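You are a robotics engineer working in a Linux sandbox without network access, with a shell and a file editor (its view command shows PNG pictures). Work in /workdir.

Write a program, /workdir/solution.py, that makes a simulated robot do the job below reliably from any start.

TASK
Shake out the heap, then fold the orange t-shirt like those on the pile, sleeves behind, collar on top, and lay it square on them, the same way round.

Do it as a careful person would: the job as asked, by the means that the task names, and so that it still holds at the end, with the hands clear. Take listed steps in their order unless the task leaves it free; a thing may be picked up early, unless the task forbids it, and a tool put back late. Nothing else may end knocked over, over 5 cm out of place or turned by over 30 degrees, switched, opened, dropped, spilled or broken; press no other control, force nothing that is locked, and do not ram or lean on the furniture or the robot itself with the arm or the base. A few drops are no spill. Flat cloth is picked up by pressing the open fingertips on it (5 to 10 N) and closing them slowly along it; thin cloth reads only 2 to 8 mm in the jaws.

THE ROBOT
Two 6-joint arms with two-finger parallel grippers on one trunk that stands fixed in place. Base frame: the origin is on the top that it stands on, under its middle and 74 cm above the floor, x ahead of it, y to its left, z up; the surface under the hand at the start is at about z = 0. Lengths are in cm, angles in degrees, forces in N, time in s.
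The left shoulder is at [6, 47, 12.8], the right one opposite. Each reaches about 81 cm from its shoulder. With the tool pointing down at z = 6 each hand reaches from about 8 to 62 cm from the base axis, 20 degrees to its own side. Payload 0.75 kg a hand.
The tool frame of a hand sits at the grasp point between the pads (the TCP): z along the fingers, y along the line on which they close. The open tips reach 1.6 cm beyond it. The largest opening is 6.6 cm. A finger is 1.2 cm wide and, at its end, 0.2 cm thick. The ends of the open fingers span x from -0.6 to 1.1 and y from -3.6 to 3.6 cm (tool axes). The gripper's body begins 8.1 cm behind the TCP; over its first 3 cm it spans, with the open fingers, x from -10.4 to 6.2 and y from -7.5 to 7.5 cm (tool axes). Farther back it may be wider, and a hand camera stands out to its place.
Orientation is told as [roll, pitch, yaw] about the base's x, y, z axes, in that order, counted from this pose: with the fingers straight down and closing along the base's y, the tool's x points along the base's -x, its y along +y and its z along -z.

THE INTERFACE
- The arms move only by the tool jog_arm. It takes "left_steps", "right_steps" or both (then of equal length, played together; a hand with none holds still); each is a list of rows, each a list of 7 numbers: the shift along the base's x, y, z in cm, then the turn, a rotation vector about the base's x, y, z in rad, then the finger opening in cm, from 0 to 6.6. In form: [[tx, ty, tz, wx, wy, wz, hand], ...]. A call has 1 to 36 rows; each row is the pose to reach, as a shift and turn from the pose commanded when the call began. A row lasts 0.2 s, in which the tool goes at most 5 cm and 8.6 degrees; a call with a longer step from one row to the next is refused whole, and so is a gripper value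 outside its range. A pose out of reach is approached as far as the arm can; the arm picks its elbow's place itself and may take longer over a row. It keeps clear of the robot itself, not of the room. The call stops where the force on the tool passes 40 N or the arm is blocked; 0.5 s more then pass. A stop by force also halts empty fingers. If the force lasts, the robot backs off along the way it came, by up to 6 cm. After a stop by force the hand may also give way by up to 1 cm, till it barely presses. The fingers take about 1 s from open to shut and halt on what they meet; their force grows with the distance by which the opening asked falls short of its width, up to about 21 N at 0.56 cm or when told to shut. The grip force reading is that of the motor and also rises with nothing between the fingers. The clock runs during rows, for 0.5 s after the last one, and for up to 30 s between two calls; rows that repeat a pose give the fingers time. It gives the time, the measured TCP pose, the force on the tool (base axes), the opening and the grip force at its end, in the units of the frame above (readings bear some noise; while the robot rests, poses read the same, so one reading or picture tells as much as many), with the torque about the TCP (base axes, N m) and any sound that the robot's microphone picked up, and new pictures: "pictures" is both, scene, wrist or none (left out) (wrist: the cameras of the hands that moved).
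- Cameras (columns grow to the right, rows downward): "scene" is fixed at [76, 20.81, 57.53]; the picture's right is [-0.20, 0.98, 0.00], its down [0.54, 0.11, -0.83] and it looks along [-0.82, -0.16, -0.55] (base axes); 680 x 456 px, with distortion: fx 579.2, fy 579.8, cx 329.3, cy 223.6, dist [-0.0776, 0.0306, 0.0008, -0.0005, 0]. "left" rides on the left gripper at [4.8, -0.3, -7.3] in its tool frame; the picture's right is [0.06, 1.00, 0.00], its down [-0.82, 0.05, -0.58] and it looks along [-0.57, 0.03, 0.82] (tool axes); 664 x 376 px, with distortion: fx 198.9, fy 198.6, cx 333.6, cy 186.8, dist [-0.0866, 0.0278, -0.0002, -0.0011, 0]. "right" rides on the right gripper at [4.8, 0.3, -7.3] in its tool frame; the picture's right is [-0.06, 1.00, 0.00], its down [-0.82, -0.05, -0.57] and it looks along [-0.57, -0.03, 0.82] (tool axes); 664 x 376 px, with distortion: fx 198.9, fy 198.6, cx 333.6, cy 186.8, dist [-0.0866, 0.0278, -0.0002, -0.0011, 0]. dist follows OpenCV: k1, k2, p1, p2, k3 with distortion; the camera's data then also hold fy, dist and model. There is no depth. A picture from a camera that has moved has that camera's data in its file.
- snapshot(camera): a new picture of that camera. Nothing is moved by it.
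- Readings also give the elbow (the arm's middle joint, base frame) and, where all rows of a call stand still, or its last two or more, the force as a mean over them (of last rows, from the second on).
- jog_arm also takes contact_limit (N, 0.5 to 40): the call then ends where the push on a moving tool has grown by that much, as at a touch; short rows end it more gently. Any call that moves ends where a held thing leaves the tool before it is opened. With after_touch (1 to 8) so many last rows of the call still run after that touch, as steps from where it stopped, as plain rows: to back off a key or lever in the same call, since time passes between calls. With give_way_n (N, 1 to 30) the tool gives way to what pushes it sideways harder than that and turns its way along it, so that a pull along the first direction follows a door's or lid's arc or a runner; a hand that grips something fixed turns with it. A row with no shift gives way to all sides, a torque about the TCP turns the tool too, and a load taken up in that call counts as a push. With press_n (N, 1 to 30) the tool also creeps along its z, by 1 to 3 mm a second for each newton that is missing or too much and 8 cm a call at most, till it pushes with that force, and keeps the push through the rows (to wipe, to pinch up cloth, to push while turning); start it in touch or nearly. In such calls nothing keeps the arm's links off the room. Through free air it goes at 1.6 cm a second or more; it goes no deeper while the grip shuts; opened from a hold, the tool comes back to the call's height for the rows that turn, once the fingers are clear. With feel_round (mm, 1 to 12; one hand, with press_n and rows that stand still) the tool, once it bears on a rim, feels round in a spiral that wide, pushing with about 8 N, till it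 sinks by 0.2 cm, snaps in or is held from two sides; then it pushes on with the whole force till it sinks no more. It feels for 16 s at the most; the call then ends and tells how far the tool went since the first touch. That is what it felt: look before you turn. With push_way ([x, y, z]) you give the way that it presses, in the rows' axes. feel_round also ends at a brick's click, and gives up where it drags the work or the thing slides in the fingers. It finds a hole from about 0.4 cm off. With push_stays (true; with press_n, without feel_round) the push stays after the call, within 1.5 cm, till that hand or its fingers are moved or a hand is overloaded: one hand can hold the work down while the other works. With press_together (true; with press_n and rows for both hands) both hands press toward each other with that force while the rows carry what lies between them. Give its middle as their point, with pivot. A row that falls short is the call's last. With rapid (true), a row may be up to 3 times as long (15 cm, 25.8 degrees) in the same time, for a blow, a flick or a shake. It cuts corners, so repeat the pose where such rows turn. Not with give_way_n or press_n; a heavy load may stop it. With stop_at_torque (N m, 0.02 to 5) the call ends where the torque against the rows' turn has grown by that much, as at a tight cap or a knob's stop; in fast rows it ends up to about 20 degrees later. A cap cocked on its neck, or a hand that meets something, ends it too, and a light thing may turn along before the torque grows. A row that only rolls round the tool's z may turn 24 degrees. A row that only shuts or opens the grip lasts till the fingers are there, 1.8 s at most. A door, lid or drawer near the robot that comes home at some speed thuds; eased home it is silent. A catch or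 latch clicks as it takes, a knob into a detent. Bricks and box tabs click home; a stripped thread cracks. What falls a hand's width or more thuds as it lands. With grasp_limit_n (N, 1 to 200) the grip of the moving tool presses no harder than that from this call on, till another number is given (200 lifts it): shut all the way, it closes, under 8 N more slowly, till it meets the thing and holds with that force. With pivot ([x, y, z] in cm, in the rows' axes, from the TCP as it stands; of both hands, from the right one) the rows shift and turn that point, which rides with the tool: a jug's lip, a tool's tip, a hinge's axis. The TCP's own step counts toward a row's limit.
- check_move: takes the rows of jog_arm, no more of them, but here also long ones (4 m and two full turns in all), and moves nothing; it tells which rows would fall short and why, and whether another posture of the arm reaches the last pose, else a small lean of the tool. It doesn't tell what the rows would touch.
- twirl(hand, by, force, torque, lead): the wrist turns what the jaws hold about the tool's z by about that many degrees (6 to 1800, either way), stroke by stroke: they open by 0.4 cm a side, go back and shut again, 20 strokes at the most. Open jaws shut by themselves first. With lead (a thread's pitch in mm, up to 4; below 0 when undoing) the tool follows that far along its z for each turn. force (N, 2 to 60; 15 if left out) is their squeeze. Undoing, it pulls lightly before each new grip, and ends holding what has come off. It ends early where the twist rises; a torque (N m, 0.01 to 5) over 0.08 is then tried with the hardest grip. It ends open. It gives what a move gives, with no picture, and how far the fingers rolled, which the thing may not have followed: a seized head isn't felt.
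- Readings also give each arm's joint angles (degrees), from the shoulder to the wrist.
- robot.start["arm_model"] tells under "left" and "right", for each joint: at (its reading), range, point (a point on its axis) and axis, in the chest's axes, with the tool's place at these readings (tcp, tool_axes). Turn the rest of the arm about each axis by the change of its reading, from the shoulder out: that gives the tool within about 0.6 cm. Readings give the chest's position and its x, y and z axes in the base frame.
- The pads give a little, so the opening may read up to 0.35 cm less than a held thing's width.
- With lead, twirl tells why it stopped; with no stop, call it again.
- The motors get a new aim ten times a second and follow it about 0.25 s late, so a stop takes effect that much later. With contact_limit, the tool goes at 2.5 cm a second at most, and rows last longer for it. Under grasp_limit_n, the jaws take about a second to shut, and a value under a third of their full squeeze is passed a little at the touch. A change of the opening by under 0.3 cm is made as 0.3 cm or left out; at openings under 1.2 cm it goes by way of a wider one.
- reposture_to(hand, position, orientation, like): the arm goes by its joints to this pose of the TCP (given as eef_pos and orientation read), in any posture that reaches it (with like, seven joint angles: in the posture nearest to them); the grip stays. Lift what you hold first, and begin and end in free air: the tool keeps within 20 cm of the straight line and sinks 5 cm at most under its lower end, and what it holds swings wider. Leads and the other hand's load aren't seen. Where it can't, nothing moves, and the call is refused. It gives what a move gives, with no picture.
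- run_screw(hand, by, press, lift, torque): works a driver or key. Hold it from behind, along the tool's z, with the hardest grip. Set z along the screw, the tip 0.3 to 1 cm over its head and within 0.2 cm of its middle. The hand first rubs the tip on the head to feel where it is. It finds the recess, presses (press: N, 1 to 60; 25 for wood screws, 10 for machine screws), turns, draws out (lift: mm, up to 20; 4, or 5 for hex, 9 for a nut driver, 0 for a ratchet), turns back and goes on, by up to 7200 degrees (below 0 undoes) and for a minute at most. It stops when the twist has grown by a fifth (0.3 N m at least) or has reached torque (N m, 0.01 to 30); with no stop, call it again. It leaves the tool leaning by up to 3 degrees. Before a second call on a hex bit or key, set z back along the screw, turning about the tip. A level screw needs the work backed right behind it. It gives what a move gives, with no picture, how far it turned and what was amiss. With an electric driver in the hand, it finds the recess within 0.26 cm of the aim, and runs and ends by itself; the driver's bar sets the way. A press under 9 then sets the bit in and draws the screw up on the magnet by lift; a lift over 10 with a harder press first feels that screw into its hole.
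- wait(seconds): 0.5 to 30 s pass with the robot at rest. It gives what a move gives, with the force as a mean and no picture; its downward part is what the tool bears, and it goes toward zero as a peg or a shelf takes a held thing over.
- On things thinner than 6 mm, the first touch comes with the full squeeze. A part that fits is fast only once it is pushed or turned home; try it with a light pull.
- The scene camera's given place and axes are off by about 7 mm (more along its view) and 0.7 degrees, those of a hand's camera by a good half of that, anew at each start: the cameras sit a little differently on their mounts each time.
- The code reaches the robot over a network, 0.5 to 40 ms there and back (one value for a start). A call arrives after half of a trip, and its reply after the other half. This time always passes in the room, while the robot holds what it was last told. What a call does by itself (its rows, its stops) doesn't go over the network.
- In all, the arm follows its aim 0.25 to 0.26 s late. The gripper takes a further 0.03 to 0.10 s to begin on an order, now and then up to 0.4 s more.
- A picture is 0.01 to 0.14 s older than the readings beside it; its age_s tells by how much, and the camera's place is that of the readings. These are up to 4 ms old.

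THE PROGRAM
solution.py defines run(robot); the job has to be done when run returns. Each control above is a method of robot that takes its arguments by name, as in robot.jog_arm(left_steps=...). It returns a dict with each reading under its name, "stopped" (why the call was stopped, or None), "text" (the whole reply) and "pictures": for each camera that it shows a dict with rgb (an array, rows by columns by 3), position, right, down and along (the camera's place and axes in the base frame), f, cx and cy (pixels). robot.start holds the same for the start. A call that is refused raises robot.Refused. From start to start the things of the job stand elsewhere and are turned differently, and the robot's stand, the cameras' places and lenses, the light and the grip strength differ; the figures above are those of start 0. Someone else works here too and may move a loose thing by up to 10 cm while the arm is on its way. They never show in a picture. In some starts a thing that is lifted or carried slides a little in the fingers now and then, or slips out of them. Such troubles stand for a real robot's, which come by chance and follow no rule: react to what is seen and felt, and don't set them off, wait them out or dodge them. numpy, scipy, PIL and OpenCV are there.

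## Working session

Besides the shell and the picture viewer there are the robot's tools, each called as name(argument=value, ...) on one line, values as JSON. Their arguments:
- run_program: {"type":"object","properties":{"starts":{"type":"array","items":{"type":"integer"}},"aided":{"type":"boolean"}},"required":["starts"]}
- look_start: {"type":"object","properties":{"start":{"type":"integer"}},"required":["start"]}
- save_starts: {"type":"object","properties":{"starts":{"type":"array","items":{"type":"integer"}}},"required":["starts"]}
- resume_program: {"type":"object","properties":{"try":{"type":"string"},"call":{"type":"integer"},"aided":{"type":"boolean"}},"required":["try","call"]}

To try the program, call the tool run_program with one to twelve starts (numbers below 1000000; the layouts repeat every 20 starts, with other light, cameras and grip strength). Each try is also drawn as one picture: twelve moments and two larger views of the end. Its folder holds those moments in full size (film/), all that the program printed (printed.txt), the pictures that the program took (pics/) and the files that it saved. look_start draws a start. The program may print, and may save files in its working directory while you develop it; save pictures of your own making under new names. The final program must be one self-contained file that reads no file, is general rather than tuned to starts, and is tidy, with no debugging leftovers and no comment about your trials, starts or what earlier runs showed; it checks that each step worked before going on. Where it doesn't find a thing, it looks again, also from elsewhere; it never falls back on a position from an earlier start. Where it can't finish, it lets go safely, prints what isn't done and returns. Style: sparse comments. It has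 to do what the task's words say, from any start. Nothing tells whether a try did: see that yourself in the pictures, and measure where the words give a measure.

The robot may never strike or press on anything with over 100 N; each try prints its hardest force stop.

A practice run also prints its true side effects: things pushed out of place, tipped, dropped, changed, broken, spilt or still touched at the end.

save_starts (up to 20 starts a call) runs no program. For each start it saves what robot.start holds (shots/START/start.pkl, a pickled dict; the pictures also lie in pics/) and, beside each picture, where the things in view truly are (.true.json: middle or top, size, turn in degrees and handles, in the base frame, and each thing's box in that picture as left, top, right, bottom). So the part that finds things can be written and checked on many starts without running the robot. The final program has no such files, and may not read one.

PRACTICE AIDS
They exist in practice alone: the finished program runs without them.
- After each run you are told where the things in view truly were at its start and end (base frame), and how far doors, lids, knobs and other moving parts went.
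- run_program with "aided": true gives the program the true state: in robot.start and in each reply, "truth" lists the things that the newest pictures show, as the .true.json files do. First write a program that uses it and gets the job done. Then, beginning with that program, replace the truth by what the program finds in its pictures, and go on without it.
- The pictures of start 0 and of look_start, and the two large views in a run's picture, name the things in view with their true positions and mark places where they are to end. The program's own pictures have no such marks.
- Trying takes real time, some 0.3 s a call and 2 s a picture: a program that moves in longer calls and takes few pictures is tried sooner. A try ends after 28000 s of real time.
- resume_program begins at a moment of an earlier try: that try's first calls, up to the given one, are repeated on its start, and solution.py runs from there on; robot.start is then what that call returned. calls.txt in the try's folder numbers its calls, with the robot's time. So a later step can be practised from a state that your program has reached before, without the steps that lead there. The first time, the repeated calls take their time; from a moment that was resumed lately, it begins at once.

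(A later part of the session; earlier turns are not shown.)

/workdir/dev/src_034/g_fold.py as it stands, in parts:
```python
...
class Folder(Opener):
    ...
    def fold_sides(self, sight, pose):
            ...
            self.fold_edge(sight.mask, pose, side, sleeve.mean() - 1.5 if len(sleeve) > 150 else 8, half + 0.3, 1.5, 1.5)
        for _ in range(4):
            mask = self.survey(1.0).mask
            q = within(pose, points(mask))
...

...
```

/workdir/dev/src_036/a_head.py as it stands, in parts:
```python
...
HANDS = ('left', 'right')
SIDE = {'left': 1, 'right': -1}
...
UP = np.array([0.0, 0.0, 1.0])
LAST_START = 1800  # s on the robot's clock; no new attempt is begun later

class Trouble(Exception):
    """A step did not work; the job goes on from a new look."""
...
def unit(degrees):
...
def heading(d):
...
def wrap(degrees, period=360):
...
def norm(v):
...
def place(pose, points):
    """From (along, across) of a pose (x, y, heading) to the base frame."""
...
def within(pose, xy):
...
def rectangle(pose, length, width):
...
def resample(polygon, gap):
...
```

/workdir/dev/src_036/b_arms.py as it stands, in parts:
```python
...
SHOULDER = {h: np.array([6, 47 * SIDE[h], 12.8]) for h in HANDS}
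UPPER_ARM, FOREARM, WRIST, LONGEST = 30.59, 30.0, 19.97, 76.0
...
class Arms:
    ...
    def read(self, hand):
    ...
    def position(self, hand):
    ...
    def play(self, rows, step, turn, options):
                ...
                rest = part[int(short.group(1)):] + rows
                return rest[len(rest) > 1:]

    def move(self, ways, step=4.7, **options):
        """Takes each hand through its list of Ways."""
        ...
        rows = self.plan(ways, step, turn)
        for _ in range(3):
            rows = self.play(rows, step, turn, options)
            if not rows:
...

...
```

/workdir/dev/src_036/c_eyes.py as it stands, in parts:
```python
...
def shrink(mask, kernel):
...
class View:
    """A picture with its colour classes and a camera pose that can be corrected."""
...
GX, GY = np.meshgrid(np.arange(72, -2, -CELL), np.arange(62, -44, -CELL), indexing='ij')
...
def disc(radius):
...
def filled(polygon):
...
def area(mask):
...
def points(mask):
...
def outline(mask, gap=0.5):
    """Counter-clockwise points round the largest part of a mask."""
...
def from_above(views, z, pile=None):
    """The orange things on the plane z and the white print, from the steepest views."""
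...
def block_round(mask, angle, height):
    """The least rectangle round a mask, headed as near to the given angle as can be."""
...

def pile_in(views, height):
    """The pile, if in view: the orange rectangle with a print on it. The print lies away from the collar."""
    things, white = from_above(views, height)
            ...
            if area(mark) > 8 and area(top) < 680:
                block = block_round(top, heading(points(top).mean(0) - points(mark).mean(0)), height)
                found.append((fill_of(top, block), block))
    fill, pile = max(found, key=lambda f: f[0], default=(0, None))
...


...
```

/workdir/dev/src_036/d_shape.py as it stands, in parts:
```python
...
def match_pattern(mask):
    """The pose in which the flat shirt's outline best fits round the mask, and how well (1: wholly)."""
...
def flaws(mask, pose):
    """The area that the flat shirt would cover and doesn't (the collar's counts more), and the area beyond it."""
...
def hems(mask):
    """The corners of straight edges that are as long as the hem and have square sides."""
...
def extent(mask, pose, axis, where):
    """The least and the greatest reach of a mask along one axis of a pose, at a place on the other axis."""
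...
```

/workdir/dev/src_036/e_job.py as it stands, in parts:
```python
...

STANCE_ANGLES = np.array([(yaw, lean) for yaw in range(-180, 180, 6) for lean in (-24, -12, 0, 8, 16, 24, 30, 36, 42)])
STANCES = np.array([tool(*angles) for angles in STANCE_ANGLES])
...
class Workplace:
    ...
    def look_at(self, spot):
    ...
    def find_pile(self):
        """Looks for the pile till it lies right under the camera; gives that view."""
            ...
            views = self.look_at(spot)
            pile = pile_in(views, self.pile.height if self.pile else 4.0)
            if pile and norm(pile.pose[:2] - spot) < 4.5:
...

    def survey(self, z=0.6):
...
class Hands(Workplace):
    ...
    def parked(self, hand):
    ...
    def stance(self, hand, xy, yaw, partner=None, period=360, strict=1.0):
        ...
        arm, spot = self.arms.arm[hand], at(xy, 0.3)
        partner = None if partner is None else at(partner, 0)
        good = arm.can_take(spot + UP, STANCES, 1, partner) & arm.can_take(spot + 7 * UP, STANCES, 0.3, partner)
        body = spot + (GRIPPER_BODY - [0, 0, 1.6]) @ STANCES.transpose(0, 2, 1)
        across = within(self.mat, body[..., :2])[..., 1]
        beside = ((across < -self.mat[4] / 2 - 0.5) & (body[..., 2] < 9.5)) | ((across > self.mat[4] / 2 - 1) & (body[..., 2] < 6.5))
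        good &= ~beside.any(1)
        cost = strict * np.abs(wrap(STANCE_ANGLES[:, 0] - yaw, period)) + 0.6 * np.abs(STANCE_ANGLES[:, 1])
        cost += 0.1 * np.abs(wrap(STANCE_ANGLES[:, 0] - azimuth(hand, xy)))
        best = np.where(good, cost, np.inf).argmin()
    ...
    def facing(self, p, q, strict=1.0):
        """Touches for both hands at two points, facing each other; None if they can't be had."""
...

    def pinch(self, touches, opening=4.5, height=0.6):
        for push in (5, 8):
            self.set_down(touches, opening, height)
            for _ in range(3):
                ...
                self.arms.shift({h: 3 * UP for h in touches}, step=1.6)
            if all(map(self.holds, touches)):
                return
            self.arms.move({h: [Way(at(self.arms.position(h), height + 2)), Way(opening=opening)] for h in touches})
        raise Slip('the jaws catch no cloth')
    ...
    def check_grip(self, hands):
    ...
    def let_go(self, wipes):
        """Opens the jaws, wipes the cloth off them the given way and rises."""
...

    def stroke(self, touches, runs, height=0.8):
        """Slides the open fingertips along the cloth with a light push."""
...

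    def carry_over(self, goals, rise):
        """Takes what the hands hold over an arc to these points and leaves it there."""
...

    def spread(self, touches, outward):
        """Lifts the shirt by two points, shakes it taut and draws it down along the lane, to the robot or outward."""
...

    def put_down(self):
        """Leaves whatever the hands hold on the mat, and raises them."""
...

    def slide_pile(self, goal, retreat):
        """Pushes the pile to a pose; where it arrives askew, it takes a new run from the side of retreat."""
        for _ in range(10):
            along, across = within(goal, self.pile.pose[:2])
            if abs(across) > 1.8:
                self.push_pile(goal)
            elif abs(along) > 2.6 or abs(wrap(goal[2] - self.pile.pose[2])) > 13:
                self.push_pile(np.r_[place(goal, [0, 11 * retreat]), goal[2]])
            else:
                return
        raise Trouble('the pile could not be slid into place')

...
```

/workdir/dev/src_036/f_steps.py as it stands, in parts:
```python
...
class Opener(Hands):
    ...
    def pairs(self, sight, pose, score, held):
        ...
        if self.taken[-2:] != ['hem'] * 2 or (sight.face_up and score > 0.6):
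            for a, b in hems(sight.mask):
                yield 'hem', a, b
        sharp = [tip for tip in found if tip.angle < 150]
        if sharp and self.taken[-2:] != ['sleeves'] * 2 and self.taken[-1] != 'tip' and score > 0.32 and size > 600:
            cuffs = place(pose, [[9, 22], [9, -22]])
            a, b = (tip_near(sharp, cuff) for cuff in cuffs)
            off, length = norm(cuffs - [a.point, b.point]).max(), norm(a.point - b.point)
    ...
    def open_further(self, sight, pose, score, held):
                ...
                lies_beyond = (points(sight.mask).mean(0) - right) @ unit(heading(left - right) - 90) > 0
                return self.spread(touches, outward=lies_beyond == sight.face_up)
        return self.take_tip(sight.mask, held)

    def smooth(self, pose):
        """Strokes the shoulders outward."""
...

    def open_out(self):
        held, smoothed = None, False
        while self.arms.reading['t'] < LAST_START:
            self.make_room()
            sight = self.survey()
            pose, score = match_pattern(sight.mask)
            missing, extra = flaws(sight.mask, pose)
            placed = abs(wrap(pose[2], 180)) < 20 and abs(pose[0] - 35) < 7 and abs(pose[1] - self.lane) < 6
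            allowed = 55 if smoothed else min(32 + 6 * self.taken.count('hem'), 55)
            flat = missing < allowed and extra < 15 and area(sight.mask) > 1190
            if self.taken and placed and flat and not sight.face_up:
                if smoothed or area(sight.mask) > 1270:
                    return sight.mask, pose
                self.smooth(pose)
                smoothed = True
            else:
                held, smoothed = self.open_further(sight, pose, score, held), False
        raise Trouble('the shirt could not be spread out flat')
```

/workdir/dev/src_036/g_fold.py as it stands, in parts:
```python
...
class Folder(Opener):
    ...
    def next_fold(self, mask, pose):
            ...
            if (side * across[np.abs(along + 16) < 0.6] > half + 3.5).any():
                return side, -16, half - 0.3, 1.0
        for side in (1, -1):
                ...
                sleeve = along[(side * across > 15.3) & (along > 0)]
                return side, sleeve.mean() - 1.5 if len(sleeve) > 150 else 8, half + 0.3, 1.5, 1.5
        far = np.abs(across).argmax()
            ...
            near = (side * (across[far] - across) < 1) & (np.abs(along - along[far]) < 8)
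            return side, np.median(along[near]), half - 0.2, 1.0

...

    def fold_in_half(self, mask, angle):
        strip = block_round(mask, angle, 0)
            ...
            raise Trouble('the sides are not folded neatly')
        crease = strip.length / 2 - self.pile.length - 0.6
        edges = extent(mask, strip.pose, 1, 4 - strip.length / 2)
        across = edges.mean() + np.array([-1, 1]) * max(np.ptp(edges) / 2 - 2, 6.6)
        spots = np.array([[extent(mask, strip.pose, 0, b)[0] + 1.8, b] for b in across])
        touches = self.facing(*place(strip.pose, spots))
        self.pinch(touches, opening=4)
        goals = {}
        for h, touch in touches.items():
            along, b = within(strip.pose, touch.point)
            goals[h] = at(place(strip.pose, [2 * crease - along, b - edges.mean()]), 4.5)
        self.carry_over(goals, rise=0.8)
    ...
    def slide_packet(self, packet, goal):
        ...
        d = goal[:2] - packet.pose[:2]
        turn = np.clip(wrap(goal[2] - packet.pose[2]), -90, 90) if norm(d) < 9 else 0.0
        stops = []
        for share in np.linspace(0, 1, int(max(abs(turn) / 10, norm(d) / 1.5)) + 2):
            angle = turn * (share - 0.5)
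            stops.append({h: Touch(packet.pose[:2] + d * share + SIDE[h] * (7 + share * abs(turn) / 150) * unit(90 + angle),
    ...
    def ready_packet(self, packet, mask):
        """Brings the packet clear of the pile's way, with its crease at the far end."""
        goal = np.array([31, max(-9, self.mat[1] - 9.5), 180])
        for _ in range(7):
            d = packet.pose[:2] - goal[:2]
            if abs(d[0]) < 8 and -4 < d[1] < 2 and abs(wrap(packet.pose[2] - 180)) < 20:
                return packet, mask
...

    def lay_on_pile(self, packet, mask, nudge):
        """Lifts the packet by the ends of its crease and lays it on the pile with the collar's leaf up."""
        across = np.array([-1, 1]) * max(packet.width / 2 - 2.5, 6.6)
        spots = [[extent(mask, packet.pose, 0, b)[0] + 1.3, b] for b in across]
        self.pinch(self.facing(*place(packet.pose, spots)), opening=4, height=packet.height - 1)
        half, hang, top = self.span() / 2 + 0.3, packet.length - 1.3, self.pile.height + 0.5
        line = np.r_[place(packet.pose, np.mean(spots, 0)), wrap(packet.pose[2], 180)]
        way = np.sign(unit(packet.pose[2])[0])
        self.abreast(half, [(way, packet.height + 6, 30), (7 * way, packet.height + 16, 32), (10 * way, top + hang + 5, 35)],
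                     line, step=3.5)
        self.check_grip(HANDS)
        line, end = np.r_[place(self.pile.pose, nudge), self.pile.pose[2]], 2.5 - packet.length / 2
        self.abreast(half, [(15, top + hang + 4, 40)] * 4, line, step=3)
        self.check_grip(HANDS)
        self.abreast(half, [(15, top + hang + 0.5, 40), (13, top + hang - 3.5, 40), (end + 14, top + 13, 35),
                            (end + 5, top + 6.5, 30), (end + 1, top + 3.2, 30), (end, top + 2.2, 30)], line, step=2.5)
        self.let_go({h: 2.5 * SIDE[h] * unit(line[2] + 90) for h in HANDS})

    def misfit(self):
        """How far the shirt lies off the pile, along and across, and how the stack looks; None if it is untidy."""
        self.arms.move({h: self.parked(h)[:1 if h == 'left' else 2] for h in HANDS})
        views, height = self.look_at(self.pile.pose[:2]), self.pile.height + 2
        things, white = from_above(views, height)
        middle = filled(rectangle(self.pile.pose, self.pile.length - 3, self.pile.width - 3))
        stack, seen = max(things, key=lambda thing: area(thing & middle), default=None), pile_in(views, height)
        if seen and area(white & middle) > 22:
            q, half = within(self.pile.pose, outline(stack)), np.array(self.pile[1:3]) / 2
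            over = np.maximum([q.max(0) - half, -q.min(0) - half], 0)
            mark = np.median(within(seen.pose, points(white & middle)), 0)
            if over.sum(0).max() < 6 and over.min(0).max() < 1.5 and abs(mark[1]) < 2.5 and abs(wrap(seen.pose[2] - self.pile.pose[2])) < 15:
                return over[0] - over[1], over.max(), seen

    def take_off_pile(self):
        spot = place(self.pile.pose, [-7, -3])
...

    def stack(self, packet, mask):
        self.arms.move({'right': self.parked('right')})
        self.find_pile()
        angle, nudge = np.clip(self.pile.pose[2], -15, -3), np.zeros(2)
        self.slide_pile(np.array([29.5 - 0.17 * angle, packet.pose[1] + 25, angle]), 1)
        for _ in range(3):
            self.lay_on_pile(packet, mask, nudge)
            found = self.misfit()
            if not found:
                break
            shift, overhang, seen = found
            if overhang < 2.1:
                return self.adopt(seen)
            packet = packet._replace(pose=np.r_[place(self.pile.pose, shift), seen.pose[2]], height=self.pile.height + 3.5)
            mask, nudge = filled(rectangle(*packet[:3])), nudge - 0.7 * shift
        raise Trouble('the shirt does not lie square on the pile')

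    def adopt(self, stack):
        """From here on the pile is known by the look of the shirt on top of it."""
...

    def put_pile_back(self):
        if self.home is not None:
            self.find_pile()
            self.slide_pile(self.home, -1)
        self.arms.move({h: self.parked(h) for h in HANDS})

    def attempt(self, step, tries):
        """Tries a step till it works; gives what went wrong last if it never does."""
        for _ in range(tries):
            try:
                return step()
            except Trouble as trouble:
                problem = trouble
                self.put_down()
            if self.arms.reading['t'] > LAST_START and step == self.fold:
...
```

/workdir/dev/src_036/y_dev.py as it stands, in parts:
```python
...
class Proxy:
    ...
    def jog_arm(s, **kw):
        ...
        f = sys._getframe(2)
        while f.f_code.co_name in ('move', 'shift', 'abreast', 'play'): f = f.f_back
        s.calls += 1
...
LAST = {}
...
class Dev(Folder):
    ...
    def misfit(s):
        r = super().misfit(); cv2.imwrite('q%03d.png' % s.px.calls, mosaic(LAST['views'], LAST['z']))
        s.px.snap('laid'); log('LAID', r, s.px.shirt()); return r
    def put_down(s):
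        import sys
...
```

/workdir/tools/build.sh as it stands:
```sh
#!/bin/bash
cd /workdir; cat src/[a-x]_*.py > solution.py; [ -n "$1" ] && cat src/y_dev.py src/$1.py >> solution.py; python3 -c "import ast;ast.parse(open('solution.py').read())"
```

```bash
cd /workdir && python3 - <<'P'
import re
def sub(f, old, new):
    s=open('src/'+f).read(); assert s.count(old)==1,(f,old,s.count(old)); open('src/'+f,'w').write(s.replace(old,new))
sub('a_head.py','LAST_START = 1800','LAST_START = 1100')
# arms: skip further when a row falls short
sub('b_arms.py','return rest[len(rest) > 1:]','return rest[min(2, len(rest) - 1):]')
sub('b_arms.py','        for _ in range(3):\n            rows = self.play','        for _ in range(4):\n            rows = self.play')
# pile heading
sub('c_eyes.py','''def pile_in(views, height):
    """The pile, if in view: the orange rectangle with a print on it. The print lies away from the collar."""''','''def pile_in(views, height, angle=None):
    """The pile, if in view: the orange rectangle with a print on it, headed about angle, else away from the print."""''')
sub('c_eyes.py','''                block = block_round(top, heading(points(top).mean(0) - points(mark).mean(0)), height)
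''','''                away = heading(points(top).mean(0) - points(mark).mean(0))
                block = block_round(top, away if angle is None else angle, height)
''')
sub('e_job.py','pile = pile_in(views, self.pile.height if self.pile else 4.0)','pile = pile_in(views, self.pile.height, self.pile.pose[2]) if self.pile else pile_in(views, 4.0)')
sub('e_job.py','(-24, -12, 0, 8, 16, 24, 30, 36, 42)','(-24, -12, 0, 8, 16, 24, 30, 36, 42, 48)')
s=open('src/e_job.py').read()
s=s[:s.index('    def stroke(')]+s[s.index('    def carry_over('):]
s=s[:s.index('    def spread(')]+'''    def hoist(self, half):
        self.abreast(half, [(30, 46, 55)])
        self.check_grip(HANDS)

    def print_shows(self):
        views = [View(self.arms.reading['pictures'][h], self.arms.arm[h], self.arms.read(h)) for h in HANDS]
        things, white = from_above(views, 0.6, self.pile)
        return sum(area(white & shrink(thing, disc(1)) & (np.abs(GY - self.lane) < 9)) for thing in things) > 8

    def draw_down(self, half, outward, watch=False):
        """Shakes the hanging shirt and draws it down along the lane; if watched, it stops where the print comes up."""
        self.shake(HANDS)
        start, end, top = (62, 20, 38) if half > 16.2 else (8.5, 54.5, 43) if outward else (62, 14, 43)
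        reach, way = LONGEST - np.clip(13.5 - half, 0, 3), np.sign(end - start)
        start = min(start, 6 + np.sqrt(reach ** 2 - (47 + abs(self.lane) - half) ** 2 - (44 - SHOULDER['left'][2]) ** 2))
        first, low = np.array([start, top, 50]), np.array([end - 5 * way, 4.5, 16])
        stops = [(start, 44, 55)] * 3 + [first]
        if watch:
            self.abreast(half, stops + [first + 0.72 * (low - first)], pictures='wrist')
            if self.print_shows():
                self.hoist(half)
                return self.draw_down(half, not outward)
        self.abreast(half, ([] if watch else stops) + [low, (end, 2.4, 16)])
        return way

    def spread(self, touches, outward, face_down=False):
        """Lifts the shirt by two points, draws it taut and lays it along the lane, to the robot or outward."""
        self.pinch(touches)
        half = self.span() / 2 - 0.3
        self.arms.shift({h: 9 * UP for h in HANDS})
        self.hoist(half)
        self.stretch()
        half = self.span() / 2 - 0.3
        self.hoist(half)
        way = self.draw_down(half, outward, face_down and half <= 16.2)
        held = np.array([self.arms.position(h)[:2] for h in HANDS])
        self.let_go({h: np.array([2 * way, 0.8 * SIDE[h]]) for h in HANDS})
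        return held

'''+s[s.index('    def put_down('):]
open('src/e_job.py','w').write(s)
sub('e_job.py','''    def slide_pile(self, goal, retreat):
        """Pushes the pile to a pose; where it arrives askew, it takes a new run from the side of retreat."""
        for _ in range(10):
            along, across = within(goal, self.pile.pose[:2])
            if abs(across) > 1.8:
                self.push_pile(goal)
            elif abs(along) > 2.6 or abs(wrap(goal[2] - self.pile.pose[2])) > 13:
                self.push_pile(np.r_[place(goal, [0, 11 * retreat]), goal[2]])
            else:
                return
        raise''','''    def slide_pile(self, goal, retreat, near_enough=None):
        """Pushes the pile to a pose; where it arrives askew, it takes a new run from the side of retreat."""
        for _ in range(10):
            along, across = np.abs(within(goal, self.pile.pose[:2]))
            turn = abs(wrap(goal[2] - self.pile.pose[2]))
            if near_enough(self.pile.pose) if near_enough else across < 1.8 and along < 2.8 and turn < 13:
                return
            self.push_pile(goal if across > 1.5 else np.r_[place(goal, [0, 11 * retreat]), goal[2]])
        raise''')
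# opener
sub('f_steps.py','''            for a, b in hems(sight.mask):
                yield 'hem', a, b
''','''            for a, b in hems(sight.mask):
                if score < 0.45 or within(pose, (a.point + b.point) / 2)[0] < -13:
                    yield 'hem', a, b
            if found and held is not None and self.taken[-1] == 'hem' and size > 950:
                yield 'hem', *(tip_near(found, xy) for xy in held)
''')
sub('f_steps.py',"return self.spread(touches, outward=lies_beyond == sight.face_up)","return self.spread(touches, outward=lies_beyond == sight.face_up, face_down=kind == 'hem')")
s=open('src/f_steps.py').read()
s=s[:s.index('    def smooth(')]+'''    def open_out(self):
        held = None
        while self.arms.reading['t'] < LAST_START:
            self.make_room()
            sight = self.survey()
            pose, score = match_pattern(sight.mask)
            missing, extra = flaws(sight.mask, pose)
            placed = abs(wrap(pose[2], 180)) < 20 and abs(pose[0] - 35) < 7 and abs(pose[1] - self.lane) < 6
            slack = 6 * min(self.taken.count('hem'), 4)
            flat = missing < 32 + slack and extra < 15 and area(sight.mask) > 1240 - 2 * slack
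            if self.taken and placed and flat and not sight.face_up:
                return sight.mask, pose
            held = self.open_further(sight, pose, score, held)
        raise Trouble('the shirt could not be spread out flat')


'''
open('src/f_steps.py','w').write(s)
# folder
sub('g_fold.py','return side, -16, half - 0.3, 1.0','return side, -16, half + 0.1, 1.0')
sub('g_fold.py','else 8, half + 0.3, 1.5, 1.5','else 8, half + 0.6, 1.5, 1.5')
sub('g_fold.py','np.median(along[near]), half - 0.2, 1.0','np.median(along[near]), half, 1.0')
sub('g_fold.py','''    def fold_in_half(self, mask, angle):''','''    def take_end(self, mask, pose, across, inset, height=0.6):
        """Pinches the end that lies away from the collar with both hands, farther in if need be."""
        edge = np.array([[extent(mask, pose, 0, b)[0], b] for b in across])
        with suppress(Trouble):
            return self.pinch(self.facing(*place(pose, edge + [inset, 0])), 4, height)
        return self.pinch(self.facing(*place(pose, edge + [inset + 1.5, 0])), 4, height)

    def fold_in_half(self, mask, angle):''')
sub('g_fold.py','self.pile.length - 0.6\n','self.pile.length - 1.7\n')
sub('g_fold.py','''        spots = np.array([[extent(mask, strip.pose, 0, b)[0] + 1.8, b] for b in across])
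        touches = self.facing(*place(strip.pose, spots))
        self.pinch(touches, opening=4)
        goals = {}
        for h, touch in touches.items():
            along, b = within(strip.pose, touch.point)
''','''        goals = {}
        for h, spot in self.take_end(mask, strip.pose, across, 2.1).items():
            along, b = within(strip.pose, spot)
''')
sub('e_job.py','''    def pinch(self, touches, opening=4.5, height=0.6):
''','''    def pinch(self, touches, opening=4.5, height=0.6):
        """Gathers the cloth between the fingertips; gives the places at which it is held."""
''')
sub('e_job.py','''            if all(map(self.holds, touches)):
                return
''','''            if all(map(self.holds, touches)):
                return {h: touch.point for h, touch in touches.items()}
''')
sub('g_fold.py','''        turn = np.clip(wrap(goal[2] - packet.pose[2]), -90, 90) if norm(d) < 9 else 0.0
''','''        turn = np.clip(wrap(goal[2] - packet.pose[2]), -90, 90) if norm(d) < 9 else 0.0
        if abs(turn) < 25:
            d[1] += np.clip(2 * d[1], -2.3, 2.3)  # the leaves shear before they slide
''')
sub('g_fold.py','goal = np.array([31, max(-9, self.mat[1] - 9.5), 180])','goal = np.array([31, max(-10, self.mat[1] - 9.5), 180])')
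sub('g_fold.py','if abs(d[0]) < 8 and -4 < d[1] < 2 and abs(wrap(packet.pose[2] - 180)) < 20:','if abs(d[0]) < 8 and -4 < d[1] < 2.5 and abs(wrap(packet.pose[2] - 180)) < 24:')
s=open('src/g_fold.py').read()
s=s[:s.index('    def lay_on_pile(')]+'''    def lay_on_pile(self, packet, mask, nudge):
        """Lifts the packet by the ends of its crease and lays it on the pile with the collar's leaf up."""
        across = np.array([-1, 1]) * max(packet.width / 2 - 2.5, 6.6)
        middle = np.mean(list(self.take_end(mask, packet.pose, across, 1.3, packet.height - 1).values()), 0)
        half, top, way = self.span() / 2 + 0.3, self.pile.height + 0.5, np.sign(unit(packet.pose[2])[0])
        hang = top + packet.length - 1.3
        self.abreast(half, [(way, packet.height + 6, 30), (7 * way, packet.height + 16, 32), (10 * way, hang + 5, 35)],
                     np.r_[middle, wrap(packet.pose[2], 180)], step=3.5)
        self.check_grip(HANDS)
        line, end = np.r_[place(self.pile.pose, nudge), self.pile.pose[2]], 1.4 - packet.length / 2
        self.abreast(half, [(15, hang + 4.5, 40)] * 3, line, step=3)
        # A call for each stop: every call makes up for what the hands have fallen behind.
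        for stop in ((15, hang + 2.5, 40), (14.5, hang + 0.5, 40), (13, hang - 3.5, 40), (end + 14, top + 13, 35),
                     (end + 5, top + 6.5, 30), (end + 1, top + 3.2, 30), (end, top + 2.2, 30)):
            self.check_grip(HANDS)
            self.abreast(half, [stop], line, step=2.5)
        self.let_go({h: 2.5 * SIDE[h] * unit(line[2] + 90) for h in HANDS})

    def misfit(self):
        """How far the shirt lies off the pile, along and across, its overhang, and how the stack looks."""
        self.arms.move({h: self.parked(h)[:1 if h == 'left' else 2] for h in HANDS})
        views, height = self.look_at(self.pile.pose[:2]), self.pile.height + 2
        things, white = from_above(views, height)
        middle = filled(rectangle(self.pile.pose, self.pile.length - 3, self.pile.width - 3))
        seen = pile_in(views, height, self.pile.pose[2])
        if seen and area(white & middle) > 15:
            q = within(self.pile.pose, outline(max(things, key=lambda thing: area(thing & middle))))
            over = np.maximum([q.max(0), -q.min(0)] - np.array(self.pile[1:3]) / 2, 0)
            if over.max() < 6 and over.min(0).max() < 2:
                return over[0] - over[1], over.max(), seen
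        raise Trouble('the shirt lies untidily on the pile')

'''+s[s.index('    def take_off_pile('):s.index('    def stack(')]+'''    def stack(self, packet, mask):
        """Slides the pile to where both hands reach it and lays the packet on it."""
        self.arms.move({'right': self.parked('right')})
        self.find_pile()
        angle, nudge = np.clip(self.pile.pose[2], -15, -7), np.array([0, -0.5])
        room = rectangle(np.array([0, 0, angle]), *self.pile[1:3])[:, 1].max() + 3.2
        self.slide_pile(np.array([29 - 0.17 * angle, GY[mask].max() + room, angle]), 1)
        for allowed in (2.0, 2.2, 2.5):
            self.lay_on_pile(packet, mask, nudge)
            shift, overhang, seen = self.misfit()
            if overhang < allowed:
                return self.adopt(seen)
            packet = packet._replace(pose=np.r_[place(self.pile.pose, shift), seen.pose[2]], height=self.pile.height + 3.5)
            mask, nudge = filled(rectangle(*packet[:3])), nudge - 0.5 * shift
        raise Trouble('the shirt does not lie square on the pile')

'''+s[s.index('    def adopt('):]
open('src/g_fold.py','w').write(s)
sub('g_fold.py','''    def put_pile_back(self):
        if self.home is not None:
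            self.find_pile()
            self.slide_pile(self.home, -1)
''','''    def put_pile_back(self):
        """Slides the pile home, with a gap left to the foot of the left arm."""
        def gap(pose):
            return norm(resample(rectangle(pose, *self.pile[1:3]), 0.5) - foot).min()

        def at_home(pose):
            return norm(pose[:2] - self.home[:2]) < 3.3 and abs(wrap(pose[2] - self.home[2])) < 17 and gap(pose) > 11

        foot = SHOULDER['left'][:2]
        if self.home is not None:
            aside = np.clip(12.5 - gap(self.home), 0, 2.2) * unit(heading(self.home[:2] - foot))
            self.find_pile()
            self.slide_pile(self.home + [*aside, 0], -1, at_home)
''')
sub('y_dev.py','''        r = super().misfit(); cv2.imwrite('q%03d.png' % s.px.calls, mosaic(LAST['views'], LAST['z']))
        s.px.snap('laid'); log('LAID', r, s.px.shirt()); return r
''','''        r = None
        try: r = super().misfit(); return r
        finally:
            cv2.imwrite('q%03d.png' % s.px.calls, mosaic(LAST['views'], LAST['z']))
            s.px.snap('laid'); log('LAID', r and (r[0], round(r[1], 1), r[2].pose), s.px.shirt())
    def print_shows(s):
        r = super().print_shows(); cv2.imwrite('w%03d.png' % s.px.calls, mosaic(LAST['views'], LAST['z'], LAST['pile'])); log('WATCH', r); return r
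''')
sub('y_dev.py',"('move', 'shift', 'abreast', 'play')","('move', 'shift', 'abreast', 'play', 'take_end')")
P
cat tools/fake.py tools/kin.py; tools/build.sh z1
```

```text
# kinematic stand-in: checks row limits and joint continuity
import sys,pickle,glob,os,time
os.makedirs('/tmp/fake',exist_ok=True); src=open('/workdir/solution.py').read(); os.chdir('/tmp/fake')
if os.path.exists('log.txt'): os.remove('log.txt')
exec(src)
BAD=[]
class Fake:
    class Refused(Exception): pass
    def __init__(s,k=3):
        s.start=pickle.load(open(f'/workdir/shots/{k}/start.pkl','rb')); s.s=dict(s.start); s.s['pictures']={}
    def jog_arm(s,**kw):
        r=dict(s.s); k=3 if kw.get('rapid') else 1
        f=sys._getframe(2)
        while f.f_code.co_name in ('move','shift','abreast','play'): f=f.f_back
        for h in HANDS:
            rows=kw.get(h+'_steps')
            if rows is None: continue
            a=np.array(rows); assert 1<=len(a)<=36
            assert norm(np.diff(np.r_[np.zeros((1,3)),a[:,:3]],axis=0)).max()<=5*k
            Rs=Rotation.from_rotvec(np.r_[np.zeros((1,3)),a[:,3:6]]); assert np.degrees((Rs[1:]*Rs[:-1].inv()).magnitude()).max()<=8.6*k
            R0=Rotation.from_euler('xyz',r[h+'_orientation'],degrees=True)
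            P=r[h+'_eef_pos']+np.r_[np.zeros((1,3)),a[:,:3]]; R=(Rs*R0).as_matrix()@FINGERS_DOWN; A=Arm(h)
            q=A.joints(P,R); good=A.can_take(P,R,-0.9)
            if not good[1:].all(): i=good[1:].argmin()+1; BAD.append((f.f_code.co_name,'infeasible',h,P[i].round(),q[i].round()))
            if np.abs(np.diff(q,axis=0)).max()>45: i=np.abs(np.diff(q,axis=0)).max(1).argmax(); BAD.append((f.f_code.co_name,'jump',h,P[i].round(),q[i].round(),q[i+1].round()))
            r[h+'_eef_pos']=list(r[h+'_eef_pos']+a[-1,:3]); r[h+'_orientation']=list((Rs[-1]*R0).as_euler('xyz',degrees=True)); r[h+'_gripper_width']=max(.4,round(a[-1,6],1))
        r['t']+=len(a)*.2+.5; r['text']='t:'; s.s=r; return r
def fake_look(s,spots,inward=0,lean=0):
    s.arms.move({h:[Way(p,tool(-inward*SIDE[h],lean),6.6)] for h,p in spots.items()}); return []
Workplace.look=fake_look
exec(open('/workdir/tools/fake.py').read())
import traceback
class K(Folder):
    def survey(s,z=.6):
        s.look_over_mat(); m=s.script.pop(0) if len(s.script)>1 else s.script[0]; return Sight(m,False)
    def misfit(s): return np.zeros(2),0,s.pile
    def find_pile(s): s.look({'left': at(s.pile.pose[:2]-[7,0],37)})
    def slide_packet(s,packet,goal):
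        d=goal[:2]-packet.pose[:2]; turn=np.clip(wrap(goal[2]-packet.pose[2]),-90,90) if norm(d)<9 else 0
        s.script=[filled(rectangle(np.r_[goal[:2],packet.pose[2]+turn],22.5,19))]; return super().slide_packet(packet,goal)
rng=np.random.default_rng(0)
for mat,pile in (((32,-7.5),(25.5,26.5,12)),((42,2.5),(32.6,45.7,11)),((42,-7.5),(31.8,26.6,22)),((42,-7.5),(35.4,35,-20)),((42,2.5),(31.5,34.9,22))):
  for ang in (0,180):
    j=K(Proxy(Fake())); j.mat=np.r_[mat,0,48,55]; j.pile=Block(np.array(pile,float),22.2,18.3,3.6); BAD.clear()
    for a in j.arms.arm.values(): a.offsets=rng.normal(size=6)*[1.5,.6,.6,5,2,2]
    j.make_room()
    pose=np.array([35.5,j.lane,ang]); flat=filled(place(pose,PATTERN)); strip=filled(rectangle(pose,43.5,19))
    try:
        j.script=[flat]; sight=j.survey()
        j.shake_out('left',j.stance('left',(30,0),0)); j.shake_out('right',j.stance('right',(30,0),0))
        j.open_further(sight,pose,.7,None); j.taken=['tip']; j.open_further(sight,pose,.7,None); assert j.taken[-1]=='hem'
        for w in (21,14,9):
            for o in (0,1): j.spread(j.facing(np.array([20,j.lane+w]),np.array([20,j.lane-w])),o)
        t0=j.arms.reading['t']
        j.smooth(pose)
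        a,b=within(pose,np.dstack([GX,GY])).transpose(2,0,1)
        j.script=[flat&~((a<0)&(b>9.5)),flat&~((a<0)&(abs(b)>9.5)),flat&~((a<0)&(abs(b)>9.5))&(b<9.5),strip,filled(rectangle(np.r_[place(pose,[10.5,0]),ang],22.5,19))]
        j.stack(*j.ready_packet(*j.fold_in_half(j.fold_sides(flat,pose),ang))); t1=j.arms.reading['t']; j.lay_on_pile(Block(j.pile.pose,22,18,7),filled(rectangle(j.pile.pose,22,18)),np.zeros(2)); j.take_off_pile(); j.arms.move({"left":[Way(opening=0)]}); j.put_down(); j.put_pile_back()
        print(mat,pile,ang,'t',round(t1-t0),BAD[:3])
    except Exception: print(mat,pile,ang,traceback.format_exc()[-700:])
```

```bash
cd /workdir && sed -i '/j.smooth(pose)/d' tools/kin.py && sed -i 's/^    def misfit(s): return np.zeros(2),0,s.pile/&\n    def print_shows(s): return rng.random()<.5/' tools/kin.py && sed -i 's/np.array(\[20,j.lane-w\])),o)/np.array([20,j.lane-w])),o,w==14)/' tools/kin.py && time python3 tools/kin.py
```

```text
(32, -7.5) (25.5, 26.5, 12) 0 t 163 []
(32, -7.5) (25.5, 26.5, 12) 180 t 143 []
(42, 2.5) (32.6, 45.7, 11) 0 t 176 []
(42, 2.5) (32.6, 45.7, 11) 180 t 147 []
(42, -7.5) (31.8, 26.6, 22) 0 t 163 []
(42, -7.5) (31.8, 26.6, 22) 180 t 122 []
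(42, -7.5) (35.4, 35, -20) 0 t 166 []
(42, -7.5) (35.4, 35, -20) 180 t 136 []
(42, 2.5) (31.5, 34.9, 22) 0 t 164 []
(42, 2.5) (31.5, 34.9, 22) 180 t 134 []
real	0m21.503s
user	0m21.469s
sys	0m0.160s
```

```bash
cd /workdir && cp -r src dev/src_037
```

```text
(no output)
```

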